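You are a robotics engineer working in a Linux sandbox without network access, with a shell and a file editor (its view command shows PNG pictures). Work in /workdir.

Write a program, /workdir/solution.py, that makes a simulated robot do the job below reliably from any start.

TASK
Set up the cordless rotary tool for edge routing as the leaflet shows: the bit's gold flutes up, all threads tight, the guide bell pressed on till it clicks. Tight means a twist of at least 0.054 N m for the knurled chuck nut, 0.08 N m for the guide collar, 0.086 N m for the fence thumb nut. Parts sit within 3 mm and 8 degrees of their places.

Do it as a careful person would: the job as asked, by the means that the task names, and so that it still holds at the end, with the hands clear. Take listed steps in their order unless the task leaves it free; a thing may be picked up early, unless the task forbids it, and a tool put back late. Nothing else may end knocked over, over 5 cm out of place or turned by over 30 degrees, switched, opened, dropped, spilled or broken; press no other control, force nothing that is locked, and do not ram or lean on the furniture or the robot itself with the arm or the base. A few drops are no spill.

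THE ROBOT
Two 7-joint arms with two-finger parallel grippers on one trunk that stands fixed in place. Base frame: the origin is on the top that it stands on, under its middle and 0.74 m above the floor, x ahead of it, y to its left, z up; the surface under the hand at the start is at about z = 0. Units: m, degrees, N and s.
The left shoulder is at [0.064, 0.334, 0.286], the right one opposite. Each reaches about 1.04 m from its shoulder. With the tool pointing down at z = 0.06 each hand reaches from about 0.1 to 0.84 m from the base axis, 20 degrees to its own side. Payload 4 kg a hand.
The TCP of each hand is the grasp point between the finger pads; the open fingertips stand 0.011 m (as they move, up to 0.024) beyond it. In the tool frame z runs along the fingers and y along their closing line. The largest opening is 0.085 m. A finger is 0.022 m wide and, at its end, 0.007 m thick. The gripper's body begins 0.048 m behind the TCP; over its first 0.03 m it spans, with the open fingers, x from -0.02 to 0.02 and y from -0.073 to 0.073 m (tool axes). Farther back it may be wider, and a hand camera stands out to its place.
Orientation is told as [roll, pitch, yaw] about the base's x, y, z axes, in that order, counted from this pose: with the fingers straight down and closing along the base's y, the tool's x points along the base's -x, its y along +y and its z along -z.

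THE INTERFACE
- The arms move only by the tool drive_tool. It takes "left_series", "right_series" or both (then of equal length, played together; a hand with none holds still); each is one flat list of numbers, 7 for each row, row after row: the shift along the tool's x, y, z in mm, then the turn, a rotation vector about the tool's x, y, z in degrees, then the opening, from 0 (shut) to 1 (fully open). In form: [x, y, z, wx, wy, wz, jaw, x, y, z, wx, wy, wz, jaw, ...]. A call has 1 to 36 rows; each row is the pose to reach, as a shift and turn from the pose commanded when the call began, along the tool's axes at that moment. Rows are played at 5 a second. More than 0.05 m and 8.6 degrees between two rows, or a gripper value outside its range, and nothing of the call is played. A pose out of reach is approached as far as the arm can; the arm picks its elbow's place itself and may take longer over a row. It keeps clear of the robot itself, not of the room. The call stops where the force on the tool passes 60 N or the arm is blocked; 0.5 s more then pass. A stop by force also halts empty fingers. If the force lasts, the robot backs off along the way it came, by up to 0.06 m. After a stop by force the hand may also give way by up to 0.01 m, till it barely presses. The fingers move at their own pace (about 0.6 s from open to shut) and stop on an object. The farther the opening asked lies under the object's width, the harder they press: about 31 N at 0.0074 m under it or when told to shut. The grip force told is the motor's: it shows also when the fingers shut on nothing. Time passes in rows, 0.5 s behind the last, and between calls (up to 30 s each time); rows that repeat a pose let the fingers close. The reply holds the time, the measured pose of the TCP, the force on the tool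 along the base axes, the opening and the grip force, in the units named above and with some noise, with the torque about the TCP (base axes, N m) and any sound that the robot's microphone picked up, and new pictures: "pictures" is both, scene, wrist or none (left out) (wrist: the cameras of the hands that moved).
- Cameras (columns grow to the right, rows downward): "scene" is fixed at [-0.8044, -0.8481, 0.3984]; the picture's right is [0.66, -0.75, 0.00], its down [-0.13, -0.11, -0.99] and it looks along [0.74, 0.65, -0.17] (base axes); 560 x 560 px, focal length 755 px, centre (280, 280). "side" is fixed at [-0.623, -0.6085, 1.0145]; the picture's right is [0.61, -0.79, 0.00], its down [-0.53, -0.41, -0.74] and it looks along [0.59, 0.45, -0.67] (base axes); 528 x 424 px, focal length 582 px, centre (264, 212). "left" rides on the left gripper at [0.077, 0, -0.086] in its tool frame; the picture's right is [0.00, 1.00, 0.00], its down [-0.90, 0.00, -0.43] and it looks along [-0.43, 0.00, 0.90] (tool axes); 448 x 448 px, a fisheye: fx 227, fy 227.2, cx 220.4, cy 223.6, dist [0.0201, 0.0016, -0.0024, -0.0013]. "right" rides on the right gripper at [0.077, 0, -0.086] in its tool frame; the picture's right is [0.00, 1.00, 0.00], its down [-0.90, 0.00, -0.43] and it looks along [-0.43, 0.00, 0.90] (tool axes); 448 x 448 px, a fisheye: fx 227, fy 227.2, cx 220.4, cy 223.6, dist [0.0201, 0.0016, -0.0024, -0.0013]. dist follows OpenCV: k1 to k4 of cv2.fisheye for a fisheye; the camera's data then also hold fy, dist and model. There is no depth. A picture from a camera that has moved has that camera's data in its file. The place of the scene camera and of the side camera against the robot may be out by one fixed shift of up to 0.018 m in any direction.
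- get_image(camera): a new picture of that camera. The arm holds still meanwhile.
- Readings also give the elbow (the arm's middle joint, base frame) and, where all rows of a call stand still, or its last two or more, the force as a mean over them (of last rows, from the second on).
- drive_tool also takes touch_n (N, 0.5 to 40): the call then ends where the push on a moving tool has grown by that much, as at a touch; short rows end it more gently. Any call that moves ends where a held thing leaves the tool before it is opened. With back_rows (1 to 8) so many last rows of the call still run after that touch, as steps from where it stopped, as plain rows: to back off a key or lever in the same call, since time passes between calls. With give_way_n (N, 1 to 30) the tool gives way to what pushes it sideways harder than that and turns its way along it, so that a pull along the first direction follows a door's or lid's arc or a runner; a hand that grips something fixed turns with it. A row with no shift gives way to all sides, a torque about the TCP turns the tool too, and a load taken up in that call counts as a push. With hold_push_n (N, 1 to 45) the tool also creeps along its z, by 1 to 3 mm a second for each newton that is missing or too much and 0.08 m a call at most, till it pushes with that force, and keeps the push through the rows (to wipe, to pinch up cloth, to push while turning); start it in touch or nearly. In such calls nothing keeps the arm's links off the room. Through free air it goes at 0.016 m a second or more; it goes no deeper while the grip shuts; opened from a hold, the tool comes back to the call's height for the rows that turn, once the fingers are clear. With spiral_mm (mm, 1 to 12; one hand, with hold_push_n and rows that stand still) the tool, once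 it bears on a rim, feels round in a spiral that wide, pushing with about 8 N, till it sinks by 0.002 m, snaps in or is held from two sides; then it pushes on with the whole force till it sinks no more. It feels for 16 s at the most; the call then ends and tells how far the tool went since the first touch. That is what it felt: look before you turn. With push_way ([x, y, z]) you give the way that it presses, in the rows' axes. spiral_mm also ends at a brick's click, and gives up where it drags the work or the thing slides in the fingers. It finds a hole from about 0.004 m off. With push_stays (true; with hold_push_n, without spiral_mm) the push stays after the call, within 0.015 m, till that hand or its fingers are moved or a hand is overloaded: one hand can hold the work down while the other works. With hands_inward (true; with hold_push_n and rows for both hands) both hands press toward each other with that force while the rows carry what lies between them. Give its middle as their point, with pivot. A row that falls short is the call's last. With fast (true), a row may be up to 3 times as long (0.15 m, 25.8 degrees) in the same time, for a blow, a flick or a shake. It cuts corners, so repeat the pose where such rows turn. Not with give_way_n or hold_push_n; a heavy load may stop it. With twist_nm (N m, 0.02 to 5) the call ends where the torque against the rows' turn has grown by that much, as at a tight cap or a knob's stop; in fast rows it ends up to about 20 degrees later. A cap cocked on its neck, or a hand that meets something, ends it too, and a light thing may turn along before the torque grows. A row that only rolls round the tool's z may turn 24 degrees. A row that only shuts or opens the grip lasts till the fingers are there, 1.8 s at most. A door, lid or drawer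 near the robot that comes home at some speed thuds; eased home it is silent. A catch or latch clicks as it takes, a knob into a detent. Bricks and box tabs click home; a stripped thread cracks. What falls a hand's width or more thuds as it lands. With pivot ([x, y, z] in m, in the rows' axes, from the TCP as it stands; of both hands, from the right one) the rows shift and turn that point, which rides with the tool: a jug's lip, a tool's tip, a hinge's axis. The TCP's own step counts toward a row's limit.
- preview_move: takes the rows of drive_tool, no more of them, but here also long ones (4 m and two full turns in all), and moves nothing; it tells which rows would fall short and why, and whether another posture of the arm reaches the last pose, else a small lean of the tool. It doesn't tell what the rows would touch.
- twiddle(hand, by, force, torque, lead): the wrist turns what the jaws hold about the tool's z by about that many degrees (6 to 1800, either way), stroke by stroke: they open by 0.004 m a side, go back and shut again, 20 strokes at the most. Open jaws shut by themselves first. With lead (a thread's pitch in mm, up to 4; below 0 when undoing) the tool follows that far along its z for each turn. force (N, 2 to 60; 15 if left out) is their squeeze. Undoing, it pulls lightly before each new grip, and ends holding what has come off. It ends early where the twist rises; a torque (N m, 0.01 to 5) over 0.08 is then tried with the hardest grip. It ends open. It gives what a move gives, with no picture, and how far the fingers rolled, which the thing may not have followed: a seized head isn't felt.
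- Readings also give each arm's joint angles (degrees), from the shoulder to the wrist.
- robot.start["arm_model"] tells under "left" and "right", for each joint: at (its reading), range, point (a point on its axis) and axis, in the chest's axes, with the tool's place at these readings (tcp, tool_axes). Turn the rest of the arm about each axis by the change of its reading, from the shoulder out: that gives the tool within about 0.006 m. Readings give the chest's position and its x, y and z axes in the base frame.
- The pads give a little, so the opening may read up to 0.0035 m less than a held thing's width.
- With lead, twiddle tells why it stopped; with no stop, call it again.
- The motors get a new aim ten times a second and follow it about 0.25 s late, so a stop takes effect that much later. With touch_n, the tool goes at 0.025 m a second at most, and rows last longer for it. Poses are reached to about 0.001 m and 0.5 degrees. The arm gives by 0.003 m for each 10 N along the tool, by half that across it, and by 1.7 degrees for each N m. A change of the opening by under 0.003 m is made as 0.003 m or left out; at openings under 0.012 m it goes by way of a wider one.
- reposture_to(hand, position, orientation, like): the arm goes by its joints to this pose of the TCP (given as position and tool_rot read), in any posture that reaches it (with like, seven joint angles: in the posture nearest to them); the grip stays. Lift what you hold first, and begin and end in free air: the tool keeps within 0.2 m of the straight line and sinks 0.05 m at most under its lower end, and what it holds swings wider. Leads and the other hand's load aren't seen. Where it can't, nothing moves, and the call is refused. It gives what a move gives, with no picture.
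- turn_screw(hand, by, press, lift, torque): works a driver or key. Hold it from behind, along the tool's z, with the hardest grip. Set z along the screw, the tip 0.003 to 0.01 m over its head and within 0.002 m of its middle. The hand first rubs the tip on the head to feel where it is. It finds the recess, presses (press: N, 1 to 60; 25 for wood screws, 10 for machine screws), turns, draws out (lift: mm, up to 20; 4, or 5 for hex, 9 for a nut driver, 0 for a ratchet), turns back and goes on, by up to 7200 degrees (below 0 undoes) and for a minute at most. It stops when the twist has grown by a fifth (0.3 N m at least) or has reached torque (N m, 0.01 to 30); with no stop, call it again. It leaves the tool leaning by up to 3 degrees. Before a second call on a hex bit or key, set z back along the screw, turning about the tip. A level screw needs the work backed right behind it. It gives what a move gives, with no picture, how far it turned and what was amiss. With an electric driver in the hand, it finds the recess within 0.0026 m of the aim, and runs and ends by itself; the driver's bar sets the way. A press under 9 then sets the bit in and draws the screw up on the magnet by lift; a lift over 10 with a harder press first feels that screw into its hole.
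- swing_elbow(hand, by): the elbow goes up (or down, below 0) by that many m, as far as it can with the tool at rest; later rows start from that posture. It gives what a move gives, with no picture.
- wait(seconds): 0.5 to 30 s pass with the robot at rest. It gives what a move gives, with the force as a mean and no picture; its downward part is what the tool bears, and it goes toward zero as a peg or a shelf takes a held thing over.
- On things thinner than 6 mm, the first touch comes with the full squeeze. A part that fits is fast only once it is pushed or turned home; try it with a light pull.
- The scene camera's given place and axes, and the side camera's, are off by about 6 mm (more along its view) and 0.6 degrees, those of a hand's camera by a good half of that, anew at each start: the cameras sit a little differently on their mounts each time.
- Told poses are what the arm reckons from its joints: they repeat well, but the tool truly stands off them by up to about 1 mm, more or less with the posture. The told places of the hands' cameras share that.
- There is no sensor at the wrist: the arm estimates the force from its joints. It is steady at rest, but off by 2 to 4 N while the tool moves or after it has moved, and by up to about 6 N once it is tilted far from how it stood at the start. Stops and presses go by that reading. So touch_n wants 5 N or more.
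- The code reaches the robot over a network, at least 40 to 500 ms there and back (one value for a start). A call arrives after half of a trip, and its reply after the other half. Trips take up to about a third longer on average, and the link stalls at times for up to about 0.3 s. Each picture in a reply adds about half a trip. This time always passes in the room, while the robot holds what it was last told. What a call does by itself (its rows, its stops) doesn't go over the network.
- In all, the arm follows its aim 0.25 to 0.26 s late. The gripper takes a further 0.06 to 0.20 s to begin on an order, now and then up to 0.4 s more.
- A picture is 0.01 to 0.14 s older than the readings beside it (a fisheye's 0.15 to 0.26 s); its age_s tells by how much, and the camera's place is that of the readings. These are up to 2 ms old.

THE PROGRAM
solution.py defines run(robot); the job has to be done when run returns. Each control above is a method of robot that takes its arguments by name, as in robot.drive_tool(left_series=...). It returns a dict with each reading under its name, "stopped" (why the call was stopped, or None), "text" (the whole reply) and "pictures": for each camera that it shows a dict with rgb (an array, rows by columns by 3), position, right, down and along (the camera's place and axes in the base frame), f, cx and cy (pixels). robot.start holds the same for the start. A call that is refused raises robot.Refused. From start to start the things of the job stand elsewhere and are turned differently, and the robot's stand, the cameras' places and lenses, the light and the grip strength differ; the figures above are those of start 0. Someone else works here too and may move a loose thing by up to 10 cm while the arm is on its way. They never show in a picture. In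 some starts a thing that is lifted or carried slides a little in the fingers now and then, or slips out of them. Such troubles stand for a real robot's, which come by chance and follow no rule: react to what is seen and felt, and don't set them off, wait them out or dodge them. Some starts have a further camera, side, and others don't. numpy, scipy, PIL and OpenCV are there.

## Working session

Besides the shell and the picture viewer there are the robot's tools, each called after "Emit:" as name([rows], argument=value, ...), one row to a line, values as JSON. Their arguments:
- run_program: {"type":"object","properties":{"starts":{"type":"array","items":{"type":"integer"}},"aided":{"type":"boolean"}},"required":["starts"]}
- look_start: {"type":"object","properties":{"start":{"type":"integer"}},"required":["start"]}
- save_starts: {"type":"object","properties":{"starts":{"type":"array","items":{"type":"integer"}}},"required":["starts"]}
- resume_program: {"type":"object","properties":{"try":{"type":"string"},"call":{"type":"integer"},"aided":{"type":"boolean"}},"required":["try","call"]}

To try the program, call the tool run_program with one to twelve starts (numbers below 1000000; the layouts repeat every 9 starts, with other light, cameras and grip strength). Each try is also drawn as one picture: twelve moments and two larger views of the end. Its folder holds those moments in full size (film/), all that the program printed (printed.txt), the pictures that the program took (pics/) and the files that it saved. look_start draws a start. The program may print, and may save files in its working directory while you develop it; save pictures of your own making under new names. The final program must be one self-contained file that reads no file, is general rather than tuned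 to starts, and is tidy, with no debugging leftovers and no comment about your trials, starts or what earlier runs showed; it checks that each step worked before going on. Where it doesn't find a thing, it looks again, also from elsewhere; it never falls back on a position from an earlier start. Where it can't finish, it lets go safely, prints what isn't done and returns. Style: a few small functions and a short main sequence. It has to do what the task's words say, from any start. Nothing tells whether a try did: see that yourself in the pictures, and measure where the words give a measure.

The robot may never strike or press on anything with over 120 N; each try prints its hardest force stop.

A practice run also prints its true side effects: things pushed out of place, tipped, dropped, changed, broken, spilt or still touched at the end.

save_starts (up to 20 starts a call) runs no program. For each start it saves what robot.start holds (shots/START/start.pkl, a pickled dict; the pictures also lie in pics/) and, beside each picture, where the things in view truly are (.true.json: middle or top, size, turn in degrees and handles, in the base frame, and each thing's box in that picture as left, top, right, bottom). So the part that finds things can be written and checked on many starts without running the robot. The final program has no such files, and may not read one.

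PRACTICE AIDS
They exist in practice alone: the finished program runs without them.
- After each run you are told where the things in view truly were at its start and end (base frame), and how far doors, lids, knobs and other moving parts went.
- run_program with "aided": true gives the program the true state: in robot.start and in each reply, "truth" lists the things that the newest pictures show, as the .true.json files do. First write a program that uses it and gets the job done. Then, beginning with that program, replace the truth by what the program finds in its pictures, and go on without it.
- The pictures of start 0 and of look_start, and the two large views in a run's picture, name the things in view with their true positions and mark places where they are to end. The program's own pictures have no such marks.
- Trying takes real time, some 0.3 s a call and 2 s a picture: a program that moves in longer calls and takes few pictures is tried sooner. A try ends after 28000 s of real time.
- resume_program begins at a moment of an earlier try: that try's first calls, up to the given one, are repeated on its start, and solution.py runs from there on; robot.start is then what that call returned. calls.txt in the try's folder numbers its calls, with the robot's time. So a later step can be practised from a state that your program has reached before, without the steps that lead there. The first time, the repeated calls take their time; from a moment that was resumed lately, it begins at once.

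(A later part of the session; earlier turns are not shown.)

Emit:
run_program(starts=[18,19,20,21,22,23,24,25,26], aided=true)

```text
start 18: the program ran to its end; ended at 1260 s after 499 calls; force stops 0; side effects: none; picture: runs/017_start18/film.png
truly, at the start (base frame, m): collet middle [0.155, 0.08, 0.023], turned -90.0 degrees; fluted trimming bit middle [0.155, 0.13, 0.041], turned -90.0 degrees; edge fence middle [0.3, -0.306, 0.009], turned -117.0 degrees; knurled chuck nut middle [0.166, 0.168, 0.023], turned -89.0 degrees; guide collar middle [0.065, 0.132, 0.017], turned -57.0 degrees; guide bell middle [0.162, -0.203, 0.036], turned -87.0 degrees; fence thumb nut middle [0.037, -0.115, 0.007], turned -107.0 degrees; fence thumb nut middle [0.08, -0.207, 0.007], turned -65.0 degrees; edge guide leaflet middle [0.311, 0.076, 0.133], turned -97.0 degrees; cordless rotary tool middle [0.125, -0.05, 0.087], turned -90.0 degrees
truly, at the end (base frame, m): edge fence middle [0.125, -0.083, 0.215], turned -90.0 degrees; knurled chuck nut middle [0.125, -0.05, 0.169], turned 30.0 degrees; guide collar middle [0.125, -0.05, 0.158], turned -55.0 degrees; guide bell middle [0.125, -0.064, 0.189], turned -90.0 degrees; fence thumb nut middle [0.105, -0.095, 0.223], turned -116.0 degrees; fence thumb nut middle [0.145, -0.095, 0.223], turned 143.0 degrees; cordless rotary tool middle [0.125, -0.05, 0.087], turned -89.0 degrees; edge guide leaflet middle [0.311, 0.076, 0.133], turned -97.0 degrees; new rubber drum middle [0.145, -0.91, 0.03], turned -90.0 degrees; sander leaflet middle [0.339, -0.65, 0.133], turned -90.0 degrees
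 w 0.0248 fingers rolled: 720.0 | strokes: 5
    ! #483 t=1154 l [104.8 -94.4 246.8] [0.9, -1.6, 0.3] w 0.0248 fingers rolled: 720.0 | strokes: 5
    ! #485 t=1212 l [104.7 -95.6 244. ] [1.0, -1.6, 1.3] w 0.0248 fingers rolled: 720.0 | strokes: 5
    ! #487 t=1235 l [105.1 -95.1 244.9] [0.8, -1.0, 1.0] w 0.0248 fingers rolled: 23.0 | strokes: 2 | stopped: the twist at the wrist rose to the torque asked for
    ! #489 t=1248 l [104.  -95.3 244.9] [2.1, -0.7, 1.1] w 0.0227 fingers rolled: 2.0 | strokes: 2 | stopped: the twist at the wrist rose to the torque asked for
    TRUE moved fence thumb nut [105. -95. 223.] yaw -116.0 tilt 0
    spot #497 thumb nut 1 [105.08 -95.42 231.84 -90.05] 0.92
    spot #497 thumb nut 1 [105.08 -95.11 231.84 -90.05] 0.90
  tri thumb nut [105.01 -95.24 231.69 -90.05] guess [105.39 -95.11 231.84 -90.05] mount [ 4.18 -0.17  2.47] [ 0.07 -0.39  0.38] each [104.96 -95.4  231.84 -90.05] [105.09 -95.26 231.84 -90.05]
Done: the tool is set up for edge routing.



.........................................................................................................................................................................................................................................................................................................................................................................................................................................................................................................................................................................................................................................................................................................................................................................................................................................................................................................................................................................................................................................................................................................................................................................................................................................................................................................................................................................................................................................................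...................................................................................................

start 19: the program ran to its end; ended at 1328 s after 531 calls; force stops 0; side effects: none; picture: runs/017_start19/film.png
truly, at the start (base frame, m): collet middle [0.155, 0.08, 0.023], turned -90.0 degrees; fluted trimming bit middle [0.155, 0.13, 0.041], turned -90.0 degrees; edge fence middle [0.268, -0.243, 0.009], turned -59.0 degrees; knurled chuck nut middle [0.163, 0.188, 0.023], turned -95.0 degrees; guide collar middle [0.079, 0.12, 0.017], turned -119.0 degrees; guide bell middle [0.17, -0.224, 0.036], turned -68.0 degrees; fence thumb nut middle [0.081, -0.196, 0.007], turned -103.0 degrees; fence thumb nut middle [0.027, -0.14, 0.007], turned -103.0 degrees; edge guide leaflet middle [0.341, 0.105, 0.133], turned -88.0 degrees; cordless rotary tool middle [0.125, -0.05, 0.087], turned -90.0 degrees
truly, at the end (base frame, m): edge fence middle [0.125, -0.082, 0.215], turned -91.0 degrees; knurled chuck nut middle [0.125, -0.05, 0.169], turned -23.0 degrees; guide collar middle [0.125, -0.05, 0.158], turned -119.0 degrees; guide bell middle [0.125, -0.063, 0.189], turned -90.0 degrees; fence thumb nut middle [0.105, -0.095, 0.223], turned 11.0 degrees; fence thumb nut middle [0.145, -0.095, 0.223], turned -98.0 degrees; cordless rotary tool middle [0.125, -0.05, 0.087], turned -89.0 degrees; worn sanding sleeve middle [0.125, -0.74, 0.117], turned -90.0 degrees; edge guide leaflet middle [0.341, 0.105, 0.133], turned -88.0 degrees; new rubber drum middle [0.145, -0.91, 0.03], turned -90.0 degrees; sander leaflet middle [0.339, -0.65, 0.133], turned -90.0 degrees
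 62  22 -30  92  11  69  -5]
  lower [104.7 -95.7 247.3] [-2.5, 0.0, 3.9] top [104.68 -95.79 234.55 -90.  ]
    ! #515 t=1179 l [104.8 -95.3 245.8] [-1.3, 1.3, -0.1] w 0.0239 fingers rolled: 720.0 | strokes: 5
    ! #517 t=1236 l [104.9 -95.1 246.1] [-0.2, 0.8, -1.7] w 0.0239 fingers rolled: 720.0 | strokes: 5
    ! #519 t=1294 l [104.8 -94.6 244. ] [1.2, 0.5, 0.3] w 0.0239 fingers rolled: 720.0 | strokes: 5
    ! #521 t=1315 l [104.1 -94.2 243.5] [0.3, 1.1, -1.2] w 0.0239 fingers rolled: 2.0 | strokes: 2 | stopped: the twist at the wrist rose to the torque asked for
    TRUE moved fence thumb nut [105. -95. 223.] yaw 11.0 tilt 0
    spot #529 thumb nut 1 [105.23 -95.08 231.33 -90.28] 0.92
    spot #529 thumb nut 1 [104.6  -94.76 231.33 -90.28] 0.89
  tri thumb nut [104.94 -95.21 231.49 -90.28] guess [104.92 -95.08 231.33 -90.28] mount [-0.9   3.34 -0.5 ] [-0.29 -0.02 -0.1 ] each [105.01 -95.21 231.33 -90.28] [104.89 -95.05 231.33 -90.28]
Done: the tool is set up for edge routing.



.........................................................................................................................................................................................................................................................................................................................................................................................................................................................................................................................................................................................................................................................................................................................................................................................................................................................................................................................................................................................................................................................................................................................................................................................................................................................................................................................................................................................................................................................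...................................................................................................

start 20: the program ran to its end; ended at 288 s after 236 calls; force stops 0; side effects: none; picture: runs/017_start20/film.png
truly, at the start (base frame, m): collet middle [0.155, 0.08, 0.023], turned -90.0 degrees; fluted trimming bit middle [0.155, 0.13, 0.041], turned -90.0 degrees; edge fence middle [0.26, -0.335, 0.009], turned -70.0 degrees; knurled chuck nut middle [0.153, 0.166, 0.023], turned -100.0 degrees; guide collar middle [0.029, 0.106, 0.017], turned -91.0 degrees; guide bell middle [0.272, -0.203, 0.036], turned -94.0 degrees; fence thumb nut middle [0.129, -0.213, 0.007], turned -98.0 degrees; fence thumb nut middle [-0.029, -0.251, 0.007], turned -72.0 degrees; edge guide leaflet middle [0.301, 0.15, 0.133], turned -93.0 degrees; cordless rotary tool middle [0.125, -0.05, 0.087], turned -90.0 degrees; sander leaflet middle [0.339, -0.65, 0.133], turned -90.0 degrees
truly, at the end (base frame, m): collet middle [0.159, 0.02, 0.003], turned -80.0 degrees; fluted trimming bit middle [0.155, 0.13, 0.041], turned -90.0 degrees; edge fence middle [0.26, -0.335, 0.009], turned -70.0 degrees; knurled chuck nut middle [0.153, 0.166, 0.023], turned -100.0 degrees; guide collar middle [0.029, 0.106, 0.017], turned -91.0 degrees; guide bell middle [0.272, -0.203, 0.036], turned -94.0 degrees; fence thumb nut middle [0.129, -0.213, 0.007], turned -98.0 degrees; fence thumb nut middle [-0.029, -0.251, 0.007], turned -72.0 degrees; edge guide leaflet middle [0.301, 0.15, 0.133], turned -93.0 degrees; cordless rotary tool middle [0.125, -0.05, 0.087], turned -90.0 degrees; blue t-shirt middle [0.064, 0.567, 0.032], its own corners (two of the hem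, then the upper outer ends) [[0.059, 0.646, 0.001], [0.068, 0.574, 0.001], [-0.034, 0.517, 0.001], [0.141, 0.622, 0.001]], the middle of its top edge [0.042, 0.483, 0.005], 20% lying open
0.  ] 0.27
Trying again: the collet is nowhere to be seen.
    spot #149 collet 2 [270.42 267.62  33.   180.  ] 0.28
    spot #156 collet 2 [207.63  12.6   33.   180.  ] 0.39
    spot #163 collet 2 [ 129.16 -196.31   33.    180.  ] 0.44
    spot #171 collet 2 [203.28  21.82  33.   180.  ] 0.31
Trying again: the collet is nowhere to be seen.
    spot #180 collet 2 [208.95  12.91  33.   180.  ] 0.32
    spot #187 collet 2 [ 129.64 -196.11   33.    180.  ] 0.46
    spot #195 collet 2 [210.65  14.75  33.   180.  ] 0.35
    spot #203 collet 2 [206.57  19.31  33.   180.  ] 0.42
Trying again: the collet is nowhere to be seen.
    spot #211 collet 2 [151.45  28.81  33.   180.  ] 0.40
    spot #218 collet 2 [ 129.45 -196.1    33.    180.  ] 0.40
    spot #226 collet 2 [210.02  14.17  33.   180.  ] 0.31
    spot #234 collet 2 [270.56 267.79  33.   180.  ] 0.31
Trying again: the collet is nowhere to be seen.
Not done: collet, and the steps after it (the collet could not be put in its place).



............................................................................................................................................................................................................................................................................................................................................................................................................................................................................................................................................................................................................................................................................................................................................................................................................................................................................................................................................................................................................................................................................................................................................................................................................................................................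................................................................................................................................................................................................................................................................................................

start 21: the program ran to its end; ended at 875 s after 526 calls; force stops 0; side effects: none; picture: runs/017_start21/film.png
truly, at the start (base frame, m): collet middle [0.155, 0.08, 0.023], turned -90.0 degrees; fluted trimming bit middle [0.155, 0.13, 0.041], turned -90.0 degrees; edge fence middle [0.266, -0.3, 0.009], turned -76.0 degrees; knurled chuck nut middle [0.161, 0.157, 0.023], turned -94.0 degrees; guide collar middle [0.064, 0.118, 0.017], turned -86.0 degrees; guide bell middle [0.132, -0.179, 0.036], turned -94.0 degrees; fence thumb nut middle [0.058, -0.206, 0.007], turned -110.0 degrees; fence thumb nut middle [-0.011, -0.187, 0.007], turned -78.0 degrees; edge guide leaflet middle [0.295, 0.155, 0.133], turned -91.0 degrees; cordless rotary tool middle [0.125, -0.05, 0.087], turned -90.0 degrees; sander leaflet middle [0.339, -0.65, 0.133], turned -90.0 degrees
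truly, at the end (base frame, m): edge fence middle [0.266, -0.3, 0.009], turned -76.0 degrees; knurled chuck nut middle [0.125, -0.05, 0.169], turned -93.0 degrees; guide collar middle [0.125, -0.05, 0.158], turned -99.0 degrees; guide bell middle [0.134, -0.177, 0.026], turned -88.0 degrees; fence thumb nut middle [0.058, -0.206, 0.007], turned -110.0 degrees; fence thumb nut middle [-0.011, -0.187, 0.007], turned -78.0 degrees; worn sanding sleeve middle [0.125, -0.74, 0.117], turned -90.0 degrees; cordless rotary tool middle [0.125, -0.05, 0.087], turned -89.0 degrees; new rubber drum middle [0.145, -0.91, 0.03], turned -90.0 degrees; sander leaflet middle [0.339, -0.65, 0.133], turned -90.0 degrees
#484 [ 135.22 -177.16   77.1   -84.43    0.  ] miss [-0.52 -0.74 -0.8 ] q [80 42 -2 90  2 47  1]
  lower [ 134.8 -178.3   59.1] [-2.1, 1.2, 6.2] top [ 134.83 -178.43   51.11  -84.43]
    TRUE moved guide bell [ 134. -177.   26.] yaw -88.0 tilt 52
    spot #496 guide bell 2 [ 138.16 -181.35   53.    -78.  ] 0.48
  plan guide bell [ 138.16 -181.35   61.    -78.      0.  ] [-113.0, -43.0]
    spot #505 guide bell 1 [ 134.09 -181.35   53.    -88.  ] 0.45
    spot #505 guide bell 1 [ 134.09 -173.21   53.    -76.  ] 0.46
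Trying again: the guide bell is not where it should be.
    spot #515 guide bell 2 [ 138.17 -180.7    53.    -78.  ] 0.48
  plan guide bell [ 138.17 -180.7    61.    -78.      0.  ] [-113.0, -43.0]
    spot #524 guide bell 1 [ 134.1 -180.7   53.   -88. ] 0.45
    spot #524 guide bell 1 [ 134.1  -173.92   53.    -76.  ] 0.46
Trying again: the guide bell is not where it should be.
Not done: guide bell, and the steps after it (the guide bell could not be put in its place).



............................................................................................................................................................................................................................................................................................................................................................................................................................................................................................................................................................................................................................................................................................................................................................................................................................................................................................................................................................................................................................................................................................................................................................................................................................................................................................................................................................................................................................................................................................................................................................

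start 22: the program ran to its end; ended at 1344 s after 507 calls; force stops 0; side effects: none; picture: runs/017_start22/film.png
truly, at the start (base frame, m): collet middle [0.155, 0.13, 0.023], turned -90.0 degrees; fluted trimming bit middle [0.155, 0.18, 0.041], turned -90.0 degrees; edge fence middle [0.256, -0.209, 0.009], turned -95.0 degrees; knurled chuck nut middle [0.141, 0.235, 0.023], turned -90.0 degrees; guide collar middle [0.034, 0.123, 0.017], turned -96.0 degrees; guide bell middle [0.15, -0.155, 0.036], turned -111.0 degrees; fence thumb nut middle [0.008, -0.13, 0.007], turned -103.0 degrees; fence thumb nut middle [0.014, -0.088, 0.007], turned -81.0 degrees; edge guide leaflet middle [0.333, 0.119, 0.133], turned -91.0 degrees; sander leaflet middle [0.339, -0.6, 0.133], turned -90.0 degrees; cordless rotary tool middle [0.125, 0.0, 0.087], turned -90.0 degrees
truly, at the end (base frame, m): edge fence middle [0.126, -0.032, 0.215], turned -88.0 degrees; knurled chuck nut middle [0.125, 0.0, 0.169], turned -105.0 degrees; guide collar middle [0.125, 0.0, 0.158], turned -92.0 degrees; guide bell middle [0.125, -0.014, 0.189], turned -89.0 degrees; fence thumb nut middle [0.146, -0.045, 0.223], turned -129.0 degrees; fence thumb nut middle [0.106, -0.046, 0.223], turned -96.0 degrees; cordless rotary tool middle [0.125, 0.0, 0.087], turned -89.0 degrees; worn sanding sleeve middle [0.125, -0.69, 0.117], turned -90.0 degrees; edge guide leaflet middle [0.333, 0.119, 0.133], turned -91.0 degrees; new rubber drum middle [0.145, -0.86, 0.03], turned -90.0 degrees
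 of reach, approached as far as the arm can: row 1 (row 1: joint 6, 7 at its end (1 is at the shoulder); short by 0.001 m and 8.0 degrees)
  SHORT [104.82 -45.52 266.34 -75.  ] [103.2 -43.9 265.5] [43.7, 71.5, -123.7, 99.9, 63.1, 117.3, 175.3]
    ! #505 t=1342 l [102.3 -43.1 265.6] [-0.1, -1.2, -0.3] w 0.0853 left hand out of reach, approached as far as the arm can: row 1 (row 1: joint 6, 7 at its end (1 is at the shoulder); short by 0.001 m and 8.0 degrees)
  SHORT [104.82 -45.52 266.34 -75.  ] [102.3 -43.1 265.6] [43.8, 71.5, -123.8, 100.0, 63.0, 117.4, 175.6]
Not done: second thumb nut, and the steps after it (the thumb nut does not sit in its place).
    ! #506 t=1343 l [101.5 -42.3 274. ] [-0.5, -0.1, -0.8] w 0.0853 left hand out of reach, approached as far as the arm can: row 1 (row 1: joint 6, 7 at its end (1 is at the shoulder); short by 0.019 m and 0.0 degrees)
  SHORT [102.69 -42.89 350.    28.2    0.3 ] [101.5 -42.3 274. ] [43.9, 70.4, -124.1, 99.5, 62.4, 117.6, 175.5]



.........................................................................................................................................................................................................................................................................................................................................................................................................................................................................................................................................................................................................................................................................................................................................................................................................................................................................................................................................................................................................................................................................................................................................................................................................................................................................................................................................................................................................................................................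...................................................................................................

start 23: the program ran to its end; ended at 1281 s after 557 calls; force stops 0; side effects: none; picture: runs/017_start23/film.png
truly, at the start (base frame, m): collet middle [0.155, 0.08, 0.023], turned -90.0 degrees; fluted trimming bit middle [0.155, 0.13, 0.041], turned -90.0 degrees; edge fence middle [0.228, -0.331, 0.009], turned -72.0 degrees; knurled chuck nut middle [0.165, 0.177, 0.023], turned -88.0 degrees; guide collar middle [0.087, 0.149, 0.017], turned -114.0 degrees; guide bell middle [0.211, -0.179, 0.036], turned -99.0 degrees; fence thumb nut middle [0.012, -0.135, 0.007], turned -110.0 degrees; fence thumb nut middle [0.05, -0.111, 0.007], turned -95.0 degrees; edge guide leaflet middle [0.307, 0.139, 0.133], turned -85.0 degrees; sander leaflet middle [0.339, -0.65, 0.133], turned -90.0 degrees; cordless rotary tool middle [0.125, -0.05, 0.087], turned -90.0 degrees; scrap tray middle [0.115, -0.52, 0.015], turned -90.0 degrees
truly, at the end (base frame, m): edge fence middle [0.126, -0.082, 0.215], turned -88.0 degrees; knurled chuck nut middle [0.125, -0.05, 0.169], turned 3.0 degrees; guide collar middle [0.125, -0.05, 0.158], turned -114.0 degrees; guide bell middle [0.125, -0.064, 0.189], turned -88.0 degrees; fence thumb nut middle [0.146, -0.095, 0.223], turned -138.0 degrees; fence thumb nut middle [0.106, -0.096, 0.223], turned -119.0 degrees; cordless rotary tool middle [0.125, -0.05, 0.087], turned -89.0 degrees; edge guide leaflet middle [0.307, 0.139, 0.133], turned -85.0 degrees; new rubber drum middle [0.145, -0.91, 0.03], turned -90.0 degrees; sander leaflet middle [0.339, -0.65, 0.133], turned -90.0 degrees
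0.1, 5.8] top [105.3  -96.43 234.6  -90.  ]
    ! #541 t=1131 l [105.2 -95.9 245.6] [0.0, -1.6, -0.3] w 0.0244 fingers rolled: 720.0 | strokes: 5
    ! #543 t=1189 l [104.8 -96.3 245.5] [0.9, 0.3, -0.2] w 0.024 fingers rolled: 720.0 | strokes: 5
    ! #545 t=1255 l [104.7 -95.6 244.1] [0.3, -0.5, 0.2] w 0.0228 fingers rolled: 695.0 | strokes: 6 | stopped: the twist at the wrist rose to the torque asked for
    ! #547 t=1267 l [104.5 -95.  244. ] [0.3, -0.6, 0.6] w 0.0228 fingers rolled: 2.0 | strokes: 2 | stopped: the twist at the wrist rose to the torque asked for
    TRUE moved fence thumb nut [106. -96. 223.] yaw -119.0 tilt 0
    spot #555 thumb nut 1 [106.41 -95.86 231.43 -89.17] 0.92
    spot #555 thumb nut 1 [106.1  -95.54 231.43 -89.17] 0.81
  tri thumb nut [106.24 -95.96 231.72 -89.17] guess [105.47 -95.54 231.43 -89.17] mount [-5.71 -2.9   0.31] [-0.3   0.69 -0.24] each [106.38 -95.97 231.43 -89.17] [106.14 -95.64 231.43 -89.17]
Done: the tool is set up for edge routing.



.........................................................................................................................................................................................................................................................................................................................................................................................................................................................................................................................................................................................................................................................................................................................................................................................................................................................................................................................................................................................................................................................................................................................................................................................................................................................................................................................................................................................................................................................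...................................................................................................

start 24: the program ran to its end; ended at 426 s after 281 calls; force stops 0; side effects: eg bit is still touched; picture: runs/017_start24/film.png
truly, at the start (base frame, m): fluted trimming bit middle [0.155, 0.13, 0.041], turned -90.0 degrees; edge fence middle [0.16, -0.338, 0.009], turned -104.0 degrees; knurled chuck nut middle [0.164, 0.19, 0.023], turned -85.0 degrees; guide collar middle [0.01, 0.093, 0.017], turned -102.0 degrees; guide bell middle [0.227, -0.228, 0.036], turned -114.0 degrees; fence thumb nut middle [0.088, -0.151, 0.007], turned -123.0 degrees; fence thumb nut middle [-0.045, -0.201, 0.007], turned -107.0 degrees; sander leaflet middle [0.339, -0.65, 0.133], turned -90.0 degrees; edge guide leaflet middle [0.311, 0.096, 0.133], turned -86.0 degrees; worn sanding sleeve middle [0.125, -0.74, 0.117], turned -90.0 degrees; cordless rotary tool middle [0.125, -0.05, 0.087], turned -90.0 degrees; scrap tray middle [0.115, -0.52, 0.015], turned -90.0 degrees
truly, at the end (base frame, m): collet middle [0.125, -0.05, 0.165], turned -91.0 degrees; fluted trimming bit middle [0.155, 0.126, 0.319], turned -93.0 degrees; edge fence middle [0.16, -0.338, 0.009], turned -104.0 degrees; knurled chuck nut middle [0.164, 0.19, 0.023], turned -85.0 degrees; guide collar middle [0.01, 0.093, 0.017], turned -102.0 degrees; guide bell middle [0.227, -0.228, 0.036], turned -114.0 degrees; fence thumb nut middle [0.088, -0.151, 0.007], turned -123.0 degrees; fence thumb nut middle [-0.045, -0.201, 0.007], turned -107.0 degrees; edge guide leaflet middle [0.311, 0.096, 0.133], turned -86.0 degrees; cordless rotary tool middle [0.125, -0.05,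 0.087], turned -90.0 degrees; blue t-shirt middle [0.064, 0.567, 0.032], its own corners (two of the hem, then the upper outer ends) [[0.059, 0.646, 0.001], [0.068, 0.574, 0.001], [-0.034, 0.517, 0.001], [0.141, 0.622, 0.001]], the middle of its top edge [0.042, 0.483, 0.005], 20% lying open
] [-1.5, -1.7, -0.5] top [156.37 128.7   78.6  195.  ]
  settle #266 [154.38 131.3   74.3  195.     0.  ] miss [ 0.12  0.1  -0.2 ] q [ 60  41 -28 100  26  44  94]
    ! #267 t=405 r [155.1 132.1  71.4] [-1.0, -1.0, -1.5] w 0.0027 stopped in row 7 (right hand): touch
  lower [155.1 132.1  71.4] [-1.0, -1.0, -1.5] top [154.78 131.91  78.7  195.  ]
  settle #270 [153.2  129.53  74.4  195.     0.  ] miss [ 0.3  -0.03  0.  ] q [ 60  41 -28 100  26  44  94]
    ! #271 t=411 r [153.7 129.8  71.2] [-0.6, -0.7, -0.6] w 0.0027 stopped in row 7 (right hand): touch
  lower [153.7 129.8  71.2] [-0.6, -0.7, -0.6] top [153.38 129.61  78.5  195.  ]
  settle #277 [157.84 130.77  74.2  195.     0.  ] miss [ 0.16 -0.17  1.1 ] q [ 59  42 -28 100  26  45  94]
    ! #278 t=421 r [157.5 130.3  71.3] [-3.4, -1.4, 0.9] w 0.0027 stopped in row 6 (right hand): touch
  lower [157.5 130.3  71.3] [-3.4, -1.4, 0.9] top [157.26 130.16  78.6  195.  ]
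Not done: bit, and the steps after it (the bit will not go in).



............................................................................................................................................................................................................................................................................................................................................................................................................................................................................................................................................................................................................................................................................................................................................................................................................................................................................................................................................................................................................................................................................................................................................................................................................................................................................................................................................................................................................................................................................................................................................................

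start 25: the program ran to its end; ended at 1167 s after 661 calls; force stops 0; side effects: eg thumb1 on the floor; picture: runs/017_start25/film.png
truly, at the start (base frame, m): collet middle [0.155, 0.08, 0.023], turned -90.0 degrees; fluted trimming bit middle [0.155, 0.13, 0.041], turned -90.0 degrees; edge fence middle [0.29, -0.298, 0.009], turned -112.0 degrees; knurled chuck nut middle [0.164, 0.167, 0.023], turned -89.0 degrees; guide collar middle [0.091, 0.151, 0.017], turned -86.0 degrees; guide bell middle [0.173, -0.202, 0.036], turned -92.0 degrees; fence thumb nut middle [0.058, -0.183, 0.007], turned -91.0 degrees; fence thumb nut middle [0.024, -0.252, 0.007], turned -70.0 degrees; edge guide leaflet middle [0.313, 0.086, 0.133], turned -82.0 degrees; sander leaflet middle [0.339, -0.65, 0.133], turned -90.0 degrees; cordless rotary tool middle [0.125, -0.05, 0.087], turned -90.0 degrees
truly, at the end (base frame, m): fluted trimming bit middle [0.125, -0.05, 0.183], turned -40.0 degrees; edge fence middle [0.125, -0.081, 0.215], turned -90.0 degrees; knurled chuck nut middle [0.125, -0.05, 0.169], turned 36.0 degrees; guide collar middle [0.125, -0.05, 0.158], turned -130.0 degrees; guide bell middle [0.125, -0.063, 0.189], turned -90.0 degrees; fence thumb nut middle [0.145, -0.095, 0.223], turned -36.0 degrees; fence thumb nut middle [-0.399, 0.161, -0.733], turned -66.0 degrees; worn sanding sleeve middle [0.125, -0.74, 0.117], turned -90.0 degrees; cordless rotary tool middle [0.125, -0.05, 0.087], turned -90.0 degrees; edge guide leaflet middle [0.313, 0.086, 0.133], turned -82.0 degrees; new rubber drum middle [0.145, -0.91, 0.03], turned -90.0 degrees; sander leaflet middle [0.339, -0.65, 0.133], turned -90.0 degrees
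] 0.50
    spot #586 thumb nut 2 [ 179.28 -484.11   14.    -90.  ] 0.43
    spot #593 thumb nut 2 [251.69 -58.77  14.   -90.  ] 0.41
Trying again: the thumb nut is nowhere to be seen.
    spot #601 thumb nut 2 [255.28 -59.69  14.   -90.  ] 0.47
    spot #608 thumb nut 2 [ 179.16 -484.66   14.    -90.  ] 0.42
    spot #615 thumb nut 2 [253.56 -62.2   14.   -90.  ] 0.33
Trying again: the thumb nut is nowhere to be seen.
    spot #623 thumb nut 2 [ 178.35 -482.19   14.    -90.  ] 0.40
    spot #630 thumb nut 2 [252.24 -59.91  14.   -90.  ] 0.45
    spot #637 thumb nut 2 [256.02 -59.04  14.   -90.  ] 0.48
Trying again: the thumb nut is nowhere to be seen.
    spot #645 thumb nut 2 [ 178.46 -482.25   14.    -90.  ] 0.41
    spot #652 thumb nut 2 [251.96 -59.72  14.   -90.  ] 0.46
    spot #659 thumb nut 2 [256.07 -59.36  14.   -90.  ] 0.48
Trying again: the thumb nut is nowhere to be seen.
Not done: second thumb nut, and the steps after it (the thumb nut could not be put in its place).



.........................................................................................................................................................................................................................................................................................................................................................................................................................................................................................................................................................................................................................................................................................................................................................................................................................................................................................................................................................................................................................................................................................................................................................................................................................................................................................................................................................................................................................................................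...................................................................................................

start 26: the program ran to its end; ended at 1324 s after 507 calls; force stops 0; side effects: none; picture: runs/017_start26/film.png
truly, at the start (base frame, m): collet middle [0.155, 0.08, 0.023], turned -90.0 degrees; fluted trimming bit middle [0.155, 0.13, 0.041], turned -90.0 degrees; edge fence middle [0.28, -0.203, 0.009], turned -76.0 degrees; knurled chuck nut middle [0.148, 0.156, 0.023], turned -91.0 degrees; guide collar middle [0.055, 0.103, 0.017], turned -70.0 degrees; guide bell middle [0.178, -0.221, 0.036], turned -92.0 degrees; fence thumb nut middle [0.093, -0.186, 0.007], turned -108.0 degrees; fence thumb nut middle [-0.025, -0.122, 0.007], turned -112.0 degrees; edge guide leaflet middle [0.303, 0.159, 0.133], turned -96.0 degrees; cordless rotary tool middle [0.125, -0.05, 0.087], turned -90.0 degrees; sander leaflet middle [0.339, -0.65, 0.133], turned -90.0 degrees
truly, at the end (base frame, m): edge fence middle [0.126, -0.082, 0.215], turned -88.0 degrees; guide collar middle [0.125, -0.05, 0.158], turned 34.0 degrees; guide bell middle [0.125, -0.063, 0.189], turned -89.0 degrees; fence thumb nut middle [0.146, -0.095, 0.223], turned 177.0 degrees; fence thumb nut middle [0.106, -0.095, 0.223], turned -130.0 degrees; cordless rotary tool middle [0.125, -0.05, 0.087], turned -89.0 degrees; worn sanding sleeve middle [0.125, -0.74, 0.117], turned -90.0 degrees; edge guide leaflet middle [0.303, 0.159, 0.133], turned -96.0 degrees; new rubber drum middle [0.145, -0.91, 0.03], turned -90.0 degrees; sander leaflet middle [0.339, -0.65, 0.133], turned -90.0 degrees
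l [105.3 -94.8 246.4] [-0.2, 0.0, -0.5] w 0.0228 fingers rolled: 720.0 | strokes: 5
    ! #493 t=1231 l [106.5 -95.  245.1] [-1.8, -0.6, -1.6] w 0.0228 fingers rolled: 720.0 | strokes: 5
    ! #495 t=1289 l [104.9 -94.6 243.7] [-0.5, -1.7, 0.1] w 0.0228 fingers rolled: 720.0 | strokes: 5
    ! #497 t=1311 l [105.5 -95.5 244.5] [-1.4, -0.3, 0.1] w 0.0228 fingers rolled: 2.0 | strokes: 2 | stopped: the twist at the wrist rose to the torque asked for
    TRUE moved edge fence [126. -82. 215.] yaw -88.0 tilt 0
    TRUE moved guide bell [125. -63. 189.] yaw -89.0 tilt 0
    TRUE moved fence thumb nut [106. -95. 223.] yaw -130.0 tilt 0
    spot #505 thumb nut 1 [105.78 -96.01 231.9  -89.89] 0.91
    spot #505 thumb nut 1 [105.78 -95.71 231.9  -89.89] 0.88
  tri thumb nut [105.69 -95.42 231.15 -89.89] guess [105.18 -95.71 231.9  -89.89] mount [-3.4  -0.22  6.5 ] [ 0.49  0.45 -0.26] each [105.4  -95.78 231.9  -89.89] [105.98 -95.87 231.9  -89.89]
Done: the tool is set up for edge routing.



.........................................................................................................................................................................................................................................................................................................................................................................................................................................................................................................................................................................................................................................................................................................................................................................................................................................................................................................................................................................................................................................................................................................................................................................................................................................................................................................................................................................................................................................................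...................................................................................................
```

```bash
cd /workdir && for s in 18 19 20 21 22 23 24 25 26; do echo "=== $s"; grep -E "TRUE in hand|in hand #|Trying|Not done|left the tool|thud|SHORT" runs/017_start$s/printed.txt | grep -v "nowhere" | awk '/TRUE in hand/{t=$0; next} /in hand #/{sub(/ +TRUE in hand [a-z ]+/,"",t); sub(/point.*w /,"w ",$0); sub(/ w [0-9.]+$/,"",t); print $0, "|T", t; t=""; next} {print substr($0,1,200)}' | head -30; done
```

```text
=== 18
  in hand #69 collet [ 0.   -0.38 -0.    0.  ] w 0.0072 |T [-0.01 -0.   26.5 ] tilt 0 yaw -270.0
  in hand #76 collet [-0.18 -0.53  0.    0.  ] w 0.0072 |T [ 0.2 -0.5 27.3] tilt 0 yaw -270.0
  in hand #117 bit None w 0.0032 |T [ 0.11  0.2  21.3 ] tilt 0 yaw -270.0
  in hand #124 bit None w 0.0032 |T [ 0.91 -0.2  21.2 ] tilt 0 yaw -270.0
  in hand #166 chuck nut [-0.44 -0.1  -0.    0.  ] w 0.0144 |T [ 0.17  0.67 23.8 ] tilt 0 yaw -150.0
  in hand #173 chuck nut [-0.56 -0.54  0.    0.  ] w 0.0144 |T [-0.23  0.04 24.3 ] tilt 1 yaw -151.0
  in hand #223 guide collar [-0.25 -0.65  0.    0.  ] w 0.0288 |T [-0.46 -0.2  23.1 ] tilt 0 yaw -237.0
  in hand #230 guide collar [-0.03 -0.55  0.    0.  ] w 0.0288 |T [-0.36  0.2  23.7 ] tilt 0 yaw -237.0
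  in hand #302 guide bell [ 0.24 -0.11 -0.93  0.42] w 0.058 |T [13.87 -0.18 26.43] tilt 0 yaw 0.8689075199753802
  in hand #308 guide bell [ 0.26  0.13 -0.59  0.51] w 0.058 |T [13.45  0.17 26.88] tilt 1 yaw 1.0
    ! #330 t=656 l [126.3 -50.  240.8] [2.0, -4.3, 0.2] w 0.041 stopped in row 1 (left hand): the held thing left the tool; the commanded pose is now the measured one
  SHORT [126.76 -50.18 241.54 -90.     0.  ] [126.3 -50.  240.8] [69.9, 15.0, -12.9, 102.4, 3.9, 62.8, 6.1]
  in hand #366 fence [-0.18  0.17 -0.78 -0.09] w 0.058 |T [-0.4   0.52 13.  ] tilt 0 yaw -0.039178712420323336
  in hand #375 fence [-0.67 -0.04 -0.5  -0.37] w 0.058 |T [-0.15 -0.05 13.8 ] tilt 0 yaw 0.045089404511486464
  in hand #412 thumb nut [-1.53 -0.53 -0.    0.  ] w 0.0148 |T [ 0.25 -0.85 20.2 ] tilt 0 yaw -113.0
  in hand #419 thumb nut [-1.17 -0.02 -0.    0.  ] w 0.0148 |T [ 0.13  0.2  19.8 ] tilt 0 yaw 246.0
  in hand #465 thumb nut [-1.23  0.09  0.    0.  ] w 0.0158 |T [ 0.02  0.69 20.  ] tilt 0 yaw -2.0
  in hand #472 thumb nut [-1.35  0.44  0.    0.  ] w 0.0158 |T [  0.5  -39.56  46.36] tilt 0 yaw 233.0
=== 19
  in hand #71 collet [ 0.08 -0.04 -0.    0.  ] w 0.0071 |T [ 0.7  -1.75 26.7 ] tilt 1 yaw -270.0
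  in hand #78 collet [0.07 0.04 0.   0.  ] w 0.0071 |T [ 0.9  -0.55 27.1 ] tilt 1 yaw -270.0
  in hand #120 bit None w 0.0031 |T [ 1.04 -0.92 21.39] tilt 0 yaw -285.0
  in hand #127 bit None w 0.0031 |T [ 0.87 -1.1  21.6 ] tilt 0 yaw -285.0
  in hand #172 chuck nut [-0.31  0.16  0.    0.  ] w 0.0139 |T [-0.91 -0.99 24.2 ] tilt 0 yaw -200.0
  in hand #179 chuck nut [-0.35  0.16  0.    0.  ] w 0.0139 |T [ 0.24 -1.44 24.4 ] tilt 1 yaw -200.0
  in hand #227 guide collar [-0.16 -0.07 -0.    0.  ] w 0.0291 |T [ 0.51 -1.86 23.91] tilt 0 yaw -299.0
  in hand #234 guide collar [-0.07  0.1  -0.    0.  ] w 0.0291 |T [ 0.46 -0.46 24.1 ] tilt 0 yaw -299.0
  in hand #307 guide bell [-0.95 -0.48  1.53 -0.14] w 0.058 |T [13.42  0.2  27.45] tilt 0 yaw -0.319859470077688
  in hand #313 guide bell [-1.12 -0.54  1.62 -0.18] w 0.058 |T [13.4  -0.38 27.05] tilt 0 yaw 0.0
    ! #332 t=667 l [125.6 -49.6 243. ] [1.3, 0.7, -1.5] w 0.0409 stopped in row 1 (left hand): the held thing left the tool; the commanded pose is now the measured one
  SHORT [125.85 -49.36 241.49 -90.     0.  ] [125.6 -49.6 243. ] [69.5, 14.8, -13.1, 102.1, 3.6, 63.2, 6.4]
Trying again: the fingers missed the fence.
  in hand #394 fence [-0.64 -0.06 -0.06  0.19] w 0.058 |T [-0.24 -0.36 12.7 ] tilt 0 yaw 0.100290620276553
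  in hand #403 fence [-0.95 -0.55  0.32 -0.58] w 0.058 |T [ 0.22 -0.15 12.9 ] tilt 0 yaw 0.27736637258720975
  in hand #440 thumb nut [ 0.1  -0.21  0.    0.  ] w 0.0161 |T [ 0.5   0.06 20.8 ] tilt 0 yaw 2.0
  in hand #447 thumb nut [-0.26 -0.22 -0.    0.  ] w 0.0161 |T [ 0.16 -0.36 20.9 ] tilt 0 yaw 2.0
  in hand #499 thumb nut [-0.28  0.45 -0.    0.  ] w 0.0155 |T [ 0.7   0.43 19.9 ] tilt 0 yaw 121.0
  in hand #506 thumb nut [-0.9  -0.49 -0.    0.  ] w 0.0155 |T [ -0.38 -39.28  45.13] tilt 0 yaw -8.0
=== 20
  in hand #70 collet [-0.19  0.64 -0.    0.  ] w 0.0072 |T [-0.1   0.19 26.1 ] tilt 1 yaw -270.0
    ! #74 t=105 r [129.2 -32.  288. ] [0.2, -0.8, 0.1] w 0.0 heard: thud | stopped in row 5 (right hand): the held thing left the tool; the commanded pose is now the measured one
  SHORT [125.22 -49.83 290.   180.     0.  ] [129.2 -32.  288. ] [58.3, 1.9, -19.1, 108.4, 0.9, 69.5, 102.2]
Trying again: the collet slipped out of the fingers.
Not done: collet, and the steps after it (the collet could not be put in its place).
=== 21
  in hand #72 collet [ 0.16 -0.38 -0.    0.  ] w 0.0071 |T [-0.    0.35 27.  ] tilt 1 yaw -270.0
  in hand #79 collet [ 0.14 -0.33 -0.    0.  ] w 0.0071 |T [-0.55 -0.35 27.6 ] tilt 1 yaw -270.0
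  in hand #120 bit None w 0.0032 |T [ 0.57  0.53 21.1 ] tilt 0 yaw -270.0
  in hand #127 bit None w 0.0032 |T [-0.03  0.56 21.2 ] tilt 0 yaw -312.0
  in hand #169 chuck nut [-0.09 -0.17  0.    0.  ] w 0.0147 |T [ 0.74  0.6  24.5 ] tilt 0 yaw -274.0
  in hand #176 chuck nut [ 0.03 -0.13 -0.    0.  ] w 0.0147 |T [ 1.04  0.5  24.8 ] tilt 0 yaw -274.0
  in hand #223 guide collar [0.08 0.11 0.   0.  ] w 0.0297 |T [-0.65  0.31 22.9 ] tilt 0 yaw -281.0
  in hand #230 guide collar [-0.06 -0.05 -0.    0.  ] w 0.0297 |T [-0.24 -0.28 23.9 ] tilt 0 yaw -281.0
  in hand #298 guide bell [ 0.21  0.51 -1.    0.07] w 0.0575 |T [13.6   0.53 24.08] tilt 0 yaw -0.3186983669287997
    ! #299 t=566 l [ 134.  -168.1   92.9] [-0.3, -1.2, 1.0] w 0.0 stopped in row 5 (left hand): the held thing left the tool; the commanded pose is now the measured one
  SHORT [ 135.04 -166.47   86.63  -93.68    0.  ] [ 134.  -168.1   92.9] [75.0, 39.9, -10.3, 92.1, 8.9, 48.2, 4.9]
    ! #302 t=568 l [ 134.4 -165.6  157.8] [-1.2, 0.7, -1.7] w 0.0 stopped in row 3 (left hand): the held thing left the tool; the commanded pose is now the measured one
  SHORT [ 135.04 -166.47  290.    -93.68    0.  ] [ 134.4 -165.6  157.8] [74.1, 34.7, -11.6, 87.9, 7.8, 58.2, 5.9]
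Trying again: the guide bell slipped out of the fingers.
Trying again: the guide bell is not where it should be.
  in hand #392 guide bell [ -2.43   0.79   0.52 -12.54] w 0.058 |T [-1.18  0.79 33.1 ] tilt 52 yaw -3.571084230579743
  in hand #398 guide bell None w 0.058 |T [-1.4 -0.1 33.1] tilt 52 yaw -3.0
Trying again: the guide bell will not go in.
  in hand #479 guide bell None w 0.058 |T [-1.64 -0.25 33.7 ] tilt 53 yaw -3.571084230579743
Trying again: the guide bell is not where it should be.
Trying again: the guide bell is not where it should be.
Not done: guide bell, and the steps after it (the guide bell could not be put in its place).
=== 22
  in hand #71 collet [-0.05  0.11 -0.    0.  ] w 0.0073 |T [ 0.35  0.5  27.3 ] tilt 0 yaw -270.0
  in hand #78 collet [ 0.54 -0.13  0.    0.  ] w 0.0073 |T [ 1.05  0.5  27.7 ] tilt 0 yaw -270.0
  in hand #123 bit None w 0.0031 |T [ 0.18  0.67 21.3 ] tilt 0 yaw -241.0
  in hand #130 bit None w 0.0029 |T [ 0.13 -0.44 20.7 ] tilt 0 yaw -251.0
  in hand #177 chuck nut [-0.22 -0.2   0.    0.  ] w 0.0143 |T [ 0.54  0.64 24.6 ] tilt 0 yaw -286.0
  in hand #186 chuck nut [ 0.21 -0.24 -0.    0.  ] w 0.0143 |T [ 0.44  0.01 24.9 ] tilt 0 yaw -286.0
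  in hand #234 guide collar [-0.04 -0.13  0.    0.  ] w 0.0291 |T [ 0.18  0.84 23.1 ] tilt 0 yaw -276.0
  in hand #241 guide collar [-0.62 -0.   -0.    0.  ] w 0.0291 |T [-0.24  0.06 23.4 ] tilt 0 yaw -276.0
  in hand #311 guide bell [-0.65  0.11  0.12  0.09] w 0.058 |T [13.45  0.17 27.47] tilt 0 yaw 0.15371819882216187
  in hand #317 guide bell [-0.55  0.42  0.14 -0.2 ] w 0.058 |T [13.11  0.73 26.89] tilt 0 yaw 0.0
    ! #340 t=735 l [124.8  -0.7 243.1] [-0.9, -0.8, -0.8] w 0.0411 stopped in row 1 (left hand): the held thing left the tool; the commanded pose is now the measured one
  SHORT [125.33  -0.14 241.51 -90.     0.  ] [124.8  -0.7 243.1] [62.4, 9.0, -18.8, 109.9, 3.5, 61.3, 7.5]
  in hand #375 fence [-0.81  0.23  0.23  0.05] w 0.058 |T [-0.41 -0.04 12.5 ] tilt 0 yaw 0.12766396692421722
  in hand #382 fence [-0.36 -0.01  0.25  0.05] w 0.058 |T [-0.4  -0.04 12.9 ] tilt 0 yaw 0.1340818529957346
  in hand #427 thumb nut [-0.7   0.02  0.    0.  ] w 0.0151 |T [-41.56  -5.87  19.57] tilt 0 yaw 9.0
  in hand #434 thumb nut [-1.12  0.18  0.    0.  ] w 0.0148 |T [ 0.13  0.5  19.2 ] tilt 0 yaw -25.0
  in hand #481 thumb nut [-0.83  0.37 -0.    0.  ] w 0.0156 |T [-0.14 -0.07 20.9 ] tilt 0 yaw 9.0
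  in hand #488 thumb nut [-0.84 -0.04 -0.    0.  ] w 0.0156 |T [-0.44 -0.47 20.6 ] tilt 0 yaw 9.0
  SHORT [ 104.82  -45.52  266.34 -125.  ] [104.6 -45.4 266.6] [43.8, 71.4, -123.6, 99.4, 63.3, 117.6, 175.2]
  SHORT [ 104.82  -45.52  266.34 -125.  ] [103.7 -44.1 266.2] [43.7, 71.5, -123.7, 99.7, 63.1, 117.4, 175.4]
  SHORT [104.82 -45.52 266.34 -75.  ] [103.2 -43.9 265.5] [43.7, 71.5, -123.7, 99.9, 63.1, 117.3, 175.3]
  SHORT [104.82 -45.52 266.34 -75.  ] [102.3 -43.1 265.6] [43.8, 71.5, -123.8, 100.0, 63.0, 117.4, 175.6]
Not done: second thumb nut, and the steps after it (the thumb nut does not sit in its place).
  SHORT [102.69 -42.89 350.    28.2    0.3 ] [101.5 -42.3 274. ] [43.9, 70.4, -124.1, 99.5, 62.4, 117.6, 175.5]
=== 23
  in hand #69 collet [-0.15  0.2  -0.    0.  ] w 0.0072 |T [-0.3   0.45 27.7 ] tilt 1 yaw -270.0
  in hand #76 collet [-0.39  0.32 -0.    0.  ] w 0.0072 |T [-0.9   0.65 27.9 ] tilt 1 yaw -270.0
  in hand #117 bit None w 0.0032 |T [ 0.16  0.36 21.8 ] tilt 0 yaw -270.0
  in hand #124 bit None w 0.0032 |T [-0.24  0.26 21.4 ] tilt 0 yaw -270.0
  in hand #166 chuck nut [ 0.05 -0.38 -0.    0.  ] w 0.0148 |T [ 0.15 -0.34 24.6 ] tilt 0 yaw -178.0
  in hand #173 chuck nut [ 0.11 -0.02  0.    0.  ] w 0.0148 |T [ 0.36  0.28 24.8 ] tilt 0 yaw -178.0
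  in hand #221 guide collar [0.04 0.09 0.   0.  ] w 0.0296 |T [-0.1   0.56 23.2 ] tilt 0 yaw -294.0
  in hand #228 guide collar [-0.05 -0.08 -0.    0.  ] w 0.0296 |T [-0.6  -0.24 23.4 ] tilt 0 yaw -294.0
  in hand #295 guide bell [ 0.07  0.06 -0.62  0.85] w 0.058 |T [13.57  0.09 26.45] tilt 0 yaw 1.113107971354168
  in hand #301 guide bell [-0.04 -0.24 -0.71  0.48] w 0.058 |T [13.89 -0.15 26.65] tilt 0 yaw 1.0
  in hand #362 fence [ 0.08 -0.7  -0.93  0.26] w 0.058 |T [-1.14 -0.18 12.71] tilt 0 yaw 0.3518590827909236
  in hand #371 fence [-0.16 -0.55 -0.59  0.02] w 0.058 |T [-0.47 -0.41 13.5 ] tilt 0 yaw 0.17006805093561184
  in hand #417 thumb nut None w 0.0148 |T [-23.86 -38.4   20.21] tilt 0 yaw -5.0
  in hand #424 thumb nut [-1.04 -0.32  0.    0.  ] w 0.0148 |T [ 0.24 -0.27 20.8 ] tilt 0 yaw -21.0
  in hand #476 thumb nut [-0.52 -0.11  0.14  0.  ] w 0.016 |T [ 2.1  -0.03 21.38] tilt 0 yaw 40.0
  in hand #484 thumb nut [-0.19  0.19  0.05  0.  ] w 0.016 |T [ 2.81  0.01 20.88] tilt 0 yaw 40.0
  in hand #525 thumb nut [-0.42 -0.17 -0.    0.  ] w 0.016 |T [ 0.83 -0.07 19.9 ] tilt 0 yaw -6.0
  in hand #532 thumb nut [-0.78 -0.48 -0.    0.  ] w 0.016 |T [-0.1  -0.37 20.  ] tilt 0 yaw -6.0
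=== 24
  in hand #70 collet [ 0.31 -0.23  0.    0.  ] w 0.007 |T [ 0.16 -0.25 27.4 ] tilt 0 yaw -270.0
  in hand #77 collet [ 0.06 -0.07  0.    0.  ] w 0.007 |T [ 0.45 -0.65 27.9 ] tilt 0 yaw -270.0
  in hand #122 bit None w 0.0031 |T [ 0.44 -0.38 21.7 ] tilt 0 yaw -284.0
  in hand #129 bit None w 0.0027 |T [-0.02  0.26 34.8 ] tilt 0 yaw -288.0
Trying again: the bit will not go in.
  in hand #201 bit None w 0.0027 |T [ 0.65 -0.17 33.81] tilt 1 yaw -288.0
Not done: bit, and the steps after it (the bit will not go in).
=== 25
  in hand #71 collet [-0.25 -0.07 -0.    0.  ] w 0.0073 |T [ 0.05  0.3  25.9 ] tilt 1 yaw -270.0
  in hand #78 collet [-0.39 -0.32  0.    0.  ] w 0.0073 |T [-0.25 -0.01 25.8 ] tilt 0 yaw -270.0
  in hand #120 bit None w 0.0033 |T [-0.11  0.64 20.2 ] tilt 0 yaw -270.0
  in hand #127 bit None w 0.0026 |T [ 0.2  0.4 19.6] tilt 0 yaw -218.0
  in hand #173 chuck nut [ 0.43 -0.24 -0.    0.  ] w 0.0149 |T [ 0.58 -0.62 23.1 ] tilt 0 yaw -179.0
  in hand #180 chuck nut [ 0.05 -0.12  0.    0.  ] w 0.0149 |T [ 1.32  0.34 22.9 ] tilt 0 yaw -143.0
Trying again: the fingers missed the guide collar.
  in hand #250 guide collar [ 0.27 -0.27  0.    0.  ] w 0.029 |T [ 0.88  0.45 24.1 ] tilt 0 yaw -311.0
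  in hand #257 guide collar [-0.26 -0.2  -0.    0.  ] w 0.029 |T [ 0.2   0.22 24.5 ] tilt 0 yaw -310.0
  in hand #331 guide bell [ 1.94  0.95 -2.89  0.3 ] w 0.0581 |T [13.49 -0.31 26.25] tilt 0 yaw 0.822714676383498
  in hand #337 guide bell [-0.81  1.19 -2.57  0.01] w 0.0578 |T [12.31 -0.79 25.64] tilt 3 yaw 0.0
    ! #362 t=635 l [124.9 -49.4 241.5] [0.5, -1.2, -1.1] w 0.0409 stopped in row 1 (left hand): the held thing left the tool; the commanded pose is now the measured one
  SHORT [125.05 -49.37 241.45 -90.     0.  ] [124.9 -49.4 241.5] [69.2, 15.2, -13.4, 101.9, 3.5, 63.5, 6.0]
  in hand #398 fence [ 0.25  0.07 -1.38 -0.11] w 0.0581 |T [-1.04 -0.1  13.  ] tilt 0 yaw 0.058369451235563474
  in hand #405 fence [-0.25  0.3  -0.74 -0.27] w 0.0581 |T [-1.55 -0.52 14.89] tilt 4 yaw 0.1723469781590552
  in hand #440 thumb nut [-0.97  0.05  0.26  0.  ] w 0.0149 |T [ 1.83  0.7  21.34] tilt 0 yaw 159.0
  in hand #448 thumb nut [-1.42 -0.14  0.38  0.  ] w 0.0149 |T [ 1.25  0.08 21.61] tilt 1 yaw 159.0
  in hand #479 thumb nut [-0.79  0.36 -0.    0.  ] w 0.0155 |T [-0.05  0.19 19.6 ] tilt 0 yaw 59.0
  in hand #486 thumb nut [-0.64  0.42 -0.    0.  ] w 0.0155 |T [ 0.26 -0.4  20.2 ] tilt 0 yaw 59.0
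  in hand #540 thumb nut [-1.23  0.16  0.01  0.  ] w 0.0149 |T [ 1.17 -0.41 20.59] tilt 0 yaw -67.0
    ! #544 t=1050 l [  36.6 -149.6  290.5] [-0.6, 0.1, 0.8] w 0.0 heard: thud | stopped in row 6 (left hand): the held thing left the tool; the commanded pose is now the measured one
  SHORT [103.93 -95.44 290.   -90.     0.  ] [  36.6 -149.6  290.5] [84.5, 24.8, -12.5, 78.4, 5.1, 77.0, -57.5]
    ! #545 t=1052 l [104.1 -95.5 290.3] [-0.3, -1.1, -0.1] w 0.0 heard: thud, thud
Trying again: the thumb nut slipped out of the fingers.
Not done: second thumb nut, and the steps after it (the thumb nut could not be put in its place).
=== 26
  in hand #73 collet [-0.6 -1.1  0.   0. ] w 0.0071 |T [-0.35  0.54 26.5 ] tilt 2 yaw -270.0
  in hand #80 collet [-0.04 -0.3   0.    0.  ] w 0.0071 |T [-0.05  0.15 27.  ] tilt 1 yaw -270.0
  in hand #122 bit None w 0.0032 |T [-0.17  0.63 21.  ] tilt 0 yaw -270.0
  in hand #129 bit None w 0.0032 |T [-0.46 -0.04 21.3 ] tilt 0 yaw -270.0
  in hand #171 chuck nut [ 0.17 -0.61  0.    0.  ] w 0.0147 |T [-0.2   0.44 24.1 ] tilt 0 yaw -271.0
  in hand #178 chuck nut [ 0.5  -0.55  0.    0.  ] w 0.0147 |T [-0.6   0.34 24.2 ] tilt 0 yaw -271.0
  in hand #226 guide collar [ 0.27 -0.18  0.    0.  ] w 0.0299 |T [-0.6  -0.16 23.8 ] tilt 0 yaw -145.0
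  in hand #233 guide collar [ 0.72 -0.32 -0.    0.  ] w 0.0299 |T [-0.36  0.12 24.  ] tilt 0 yaw -146.0
  in hand #302 guide bell [ 0.66  0.59 -1.2   1.03] w 0.058 |T [12.99  0.73 27.42] tilt 0 yaw 0.8605350304867727
  in hand #308 guide bell [ 0.68  0.31 -1.4  -0.15] w 0.058 |T [13.3   0.25 27.35] tilt 0 yaw 0.0
    ! #333 t=702 l [126.5 -50.4 242.1] [-0.5, -0.1, -1.1] w 0.0423 stopped in row 2 (left hand): the held thing left the tool; the commanded pose is now the measured one
  SHORT [125.21 -49.24 241.52 -90.     0.  ] [126.5 -50.4 242.1] [68.0, 15.1, -15.0, 102.1, 4.4, 63.0, 5.3]
  in hand #369 fence [-0.43  0.41 -0.24  0.26] w 0.058 |T [ 0.49  0.41 12.8 ] tilt 0 yaw -0.23435640849470474
  in hand #376 fence [ 0.14  0.73 -0.15  0.2 ] w 0.058 |T [ 0.2   0.62 13.3 ] tilt 0 yaw -0.114777092565987
  in hand #417 thumb nut [-0.58  0.53 -0.    0.  ] w 0.0152 |T [-0.39  0.18 20.3 ] tilt 0 yaw -64.0
  in hand #424 thumb nut [-0.35  0.35 -0.    0.  ] w 0.0152 |T [ 0.27 -0.16 20.3 ] tilt 0 yaw -64.0
  in hand #477 thumb nut [-0.65  0.47 -0.    0.  ] w 0.0147 |T [-0.17  0.53 20.7 ] tilt 0 yaw -22.0
  in hand #484 thumb nut [-0.28  0.35  0.    0.  ] w 0.0147 |T [ 0.93  0.33 20.8 ] tilt 0 yaw -22.0
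```

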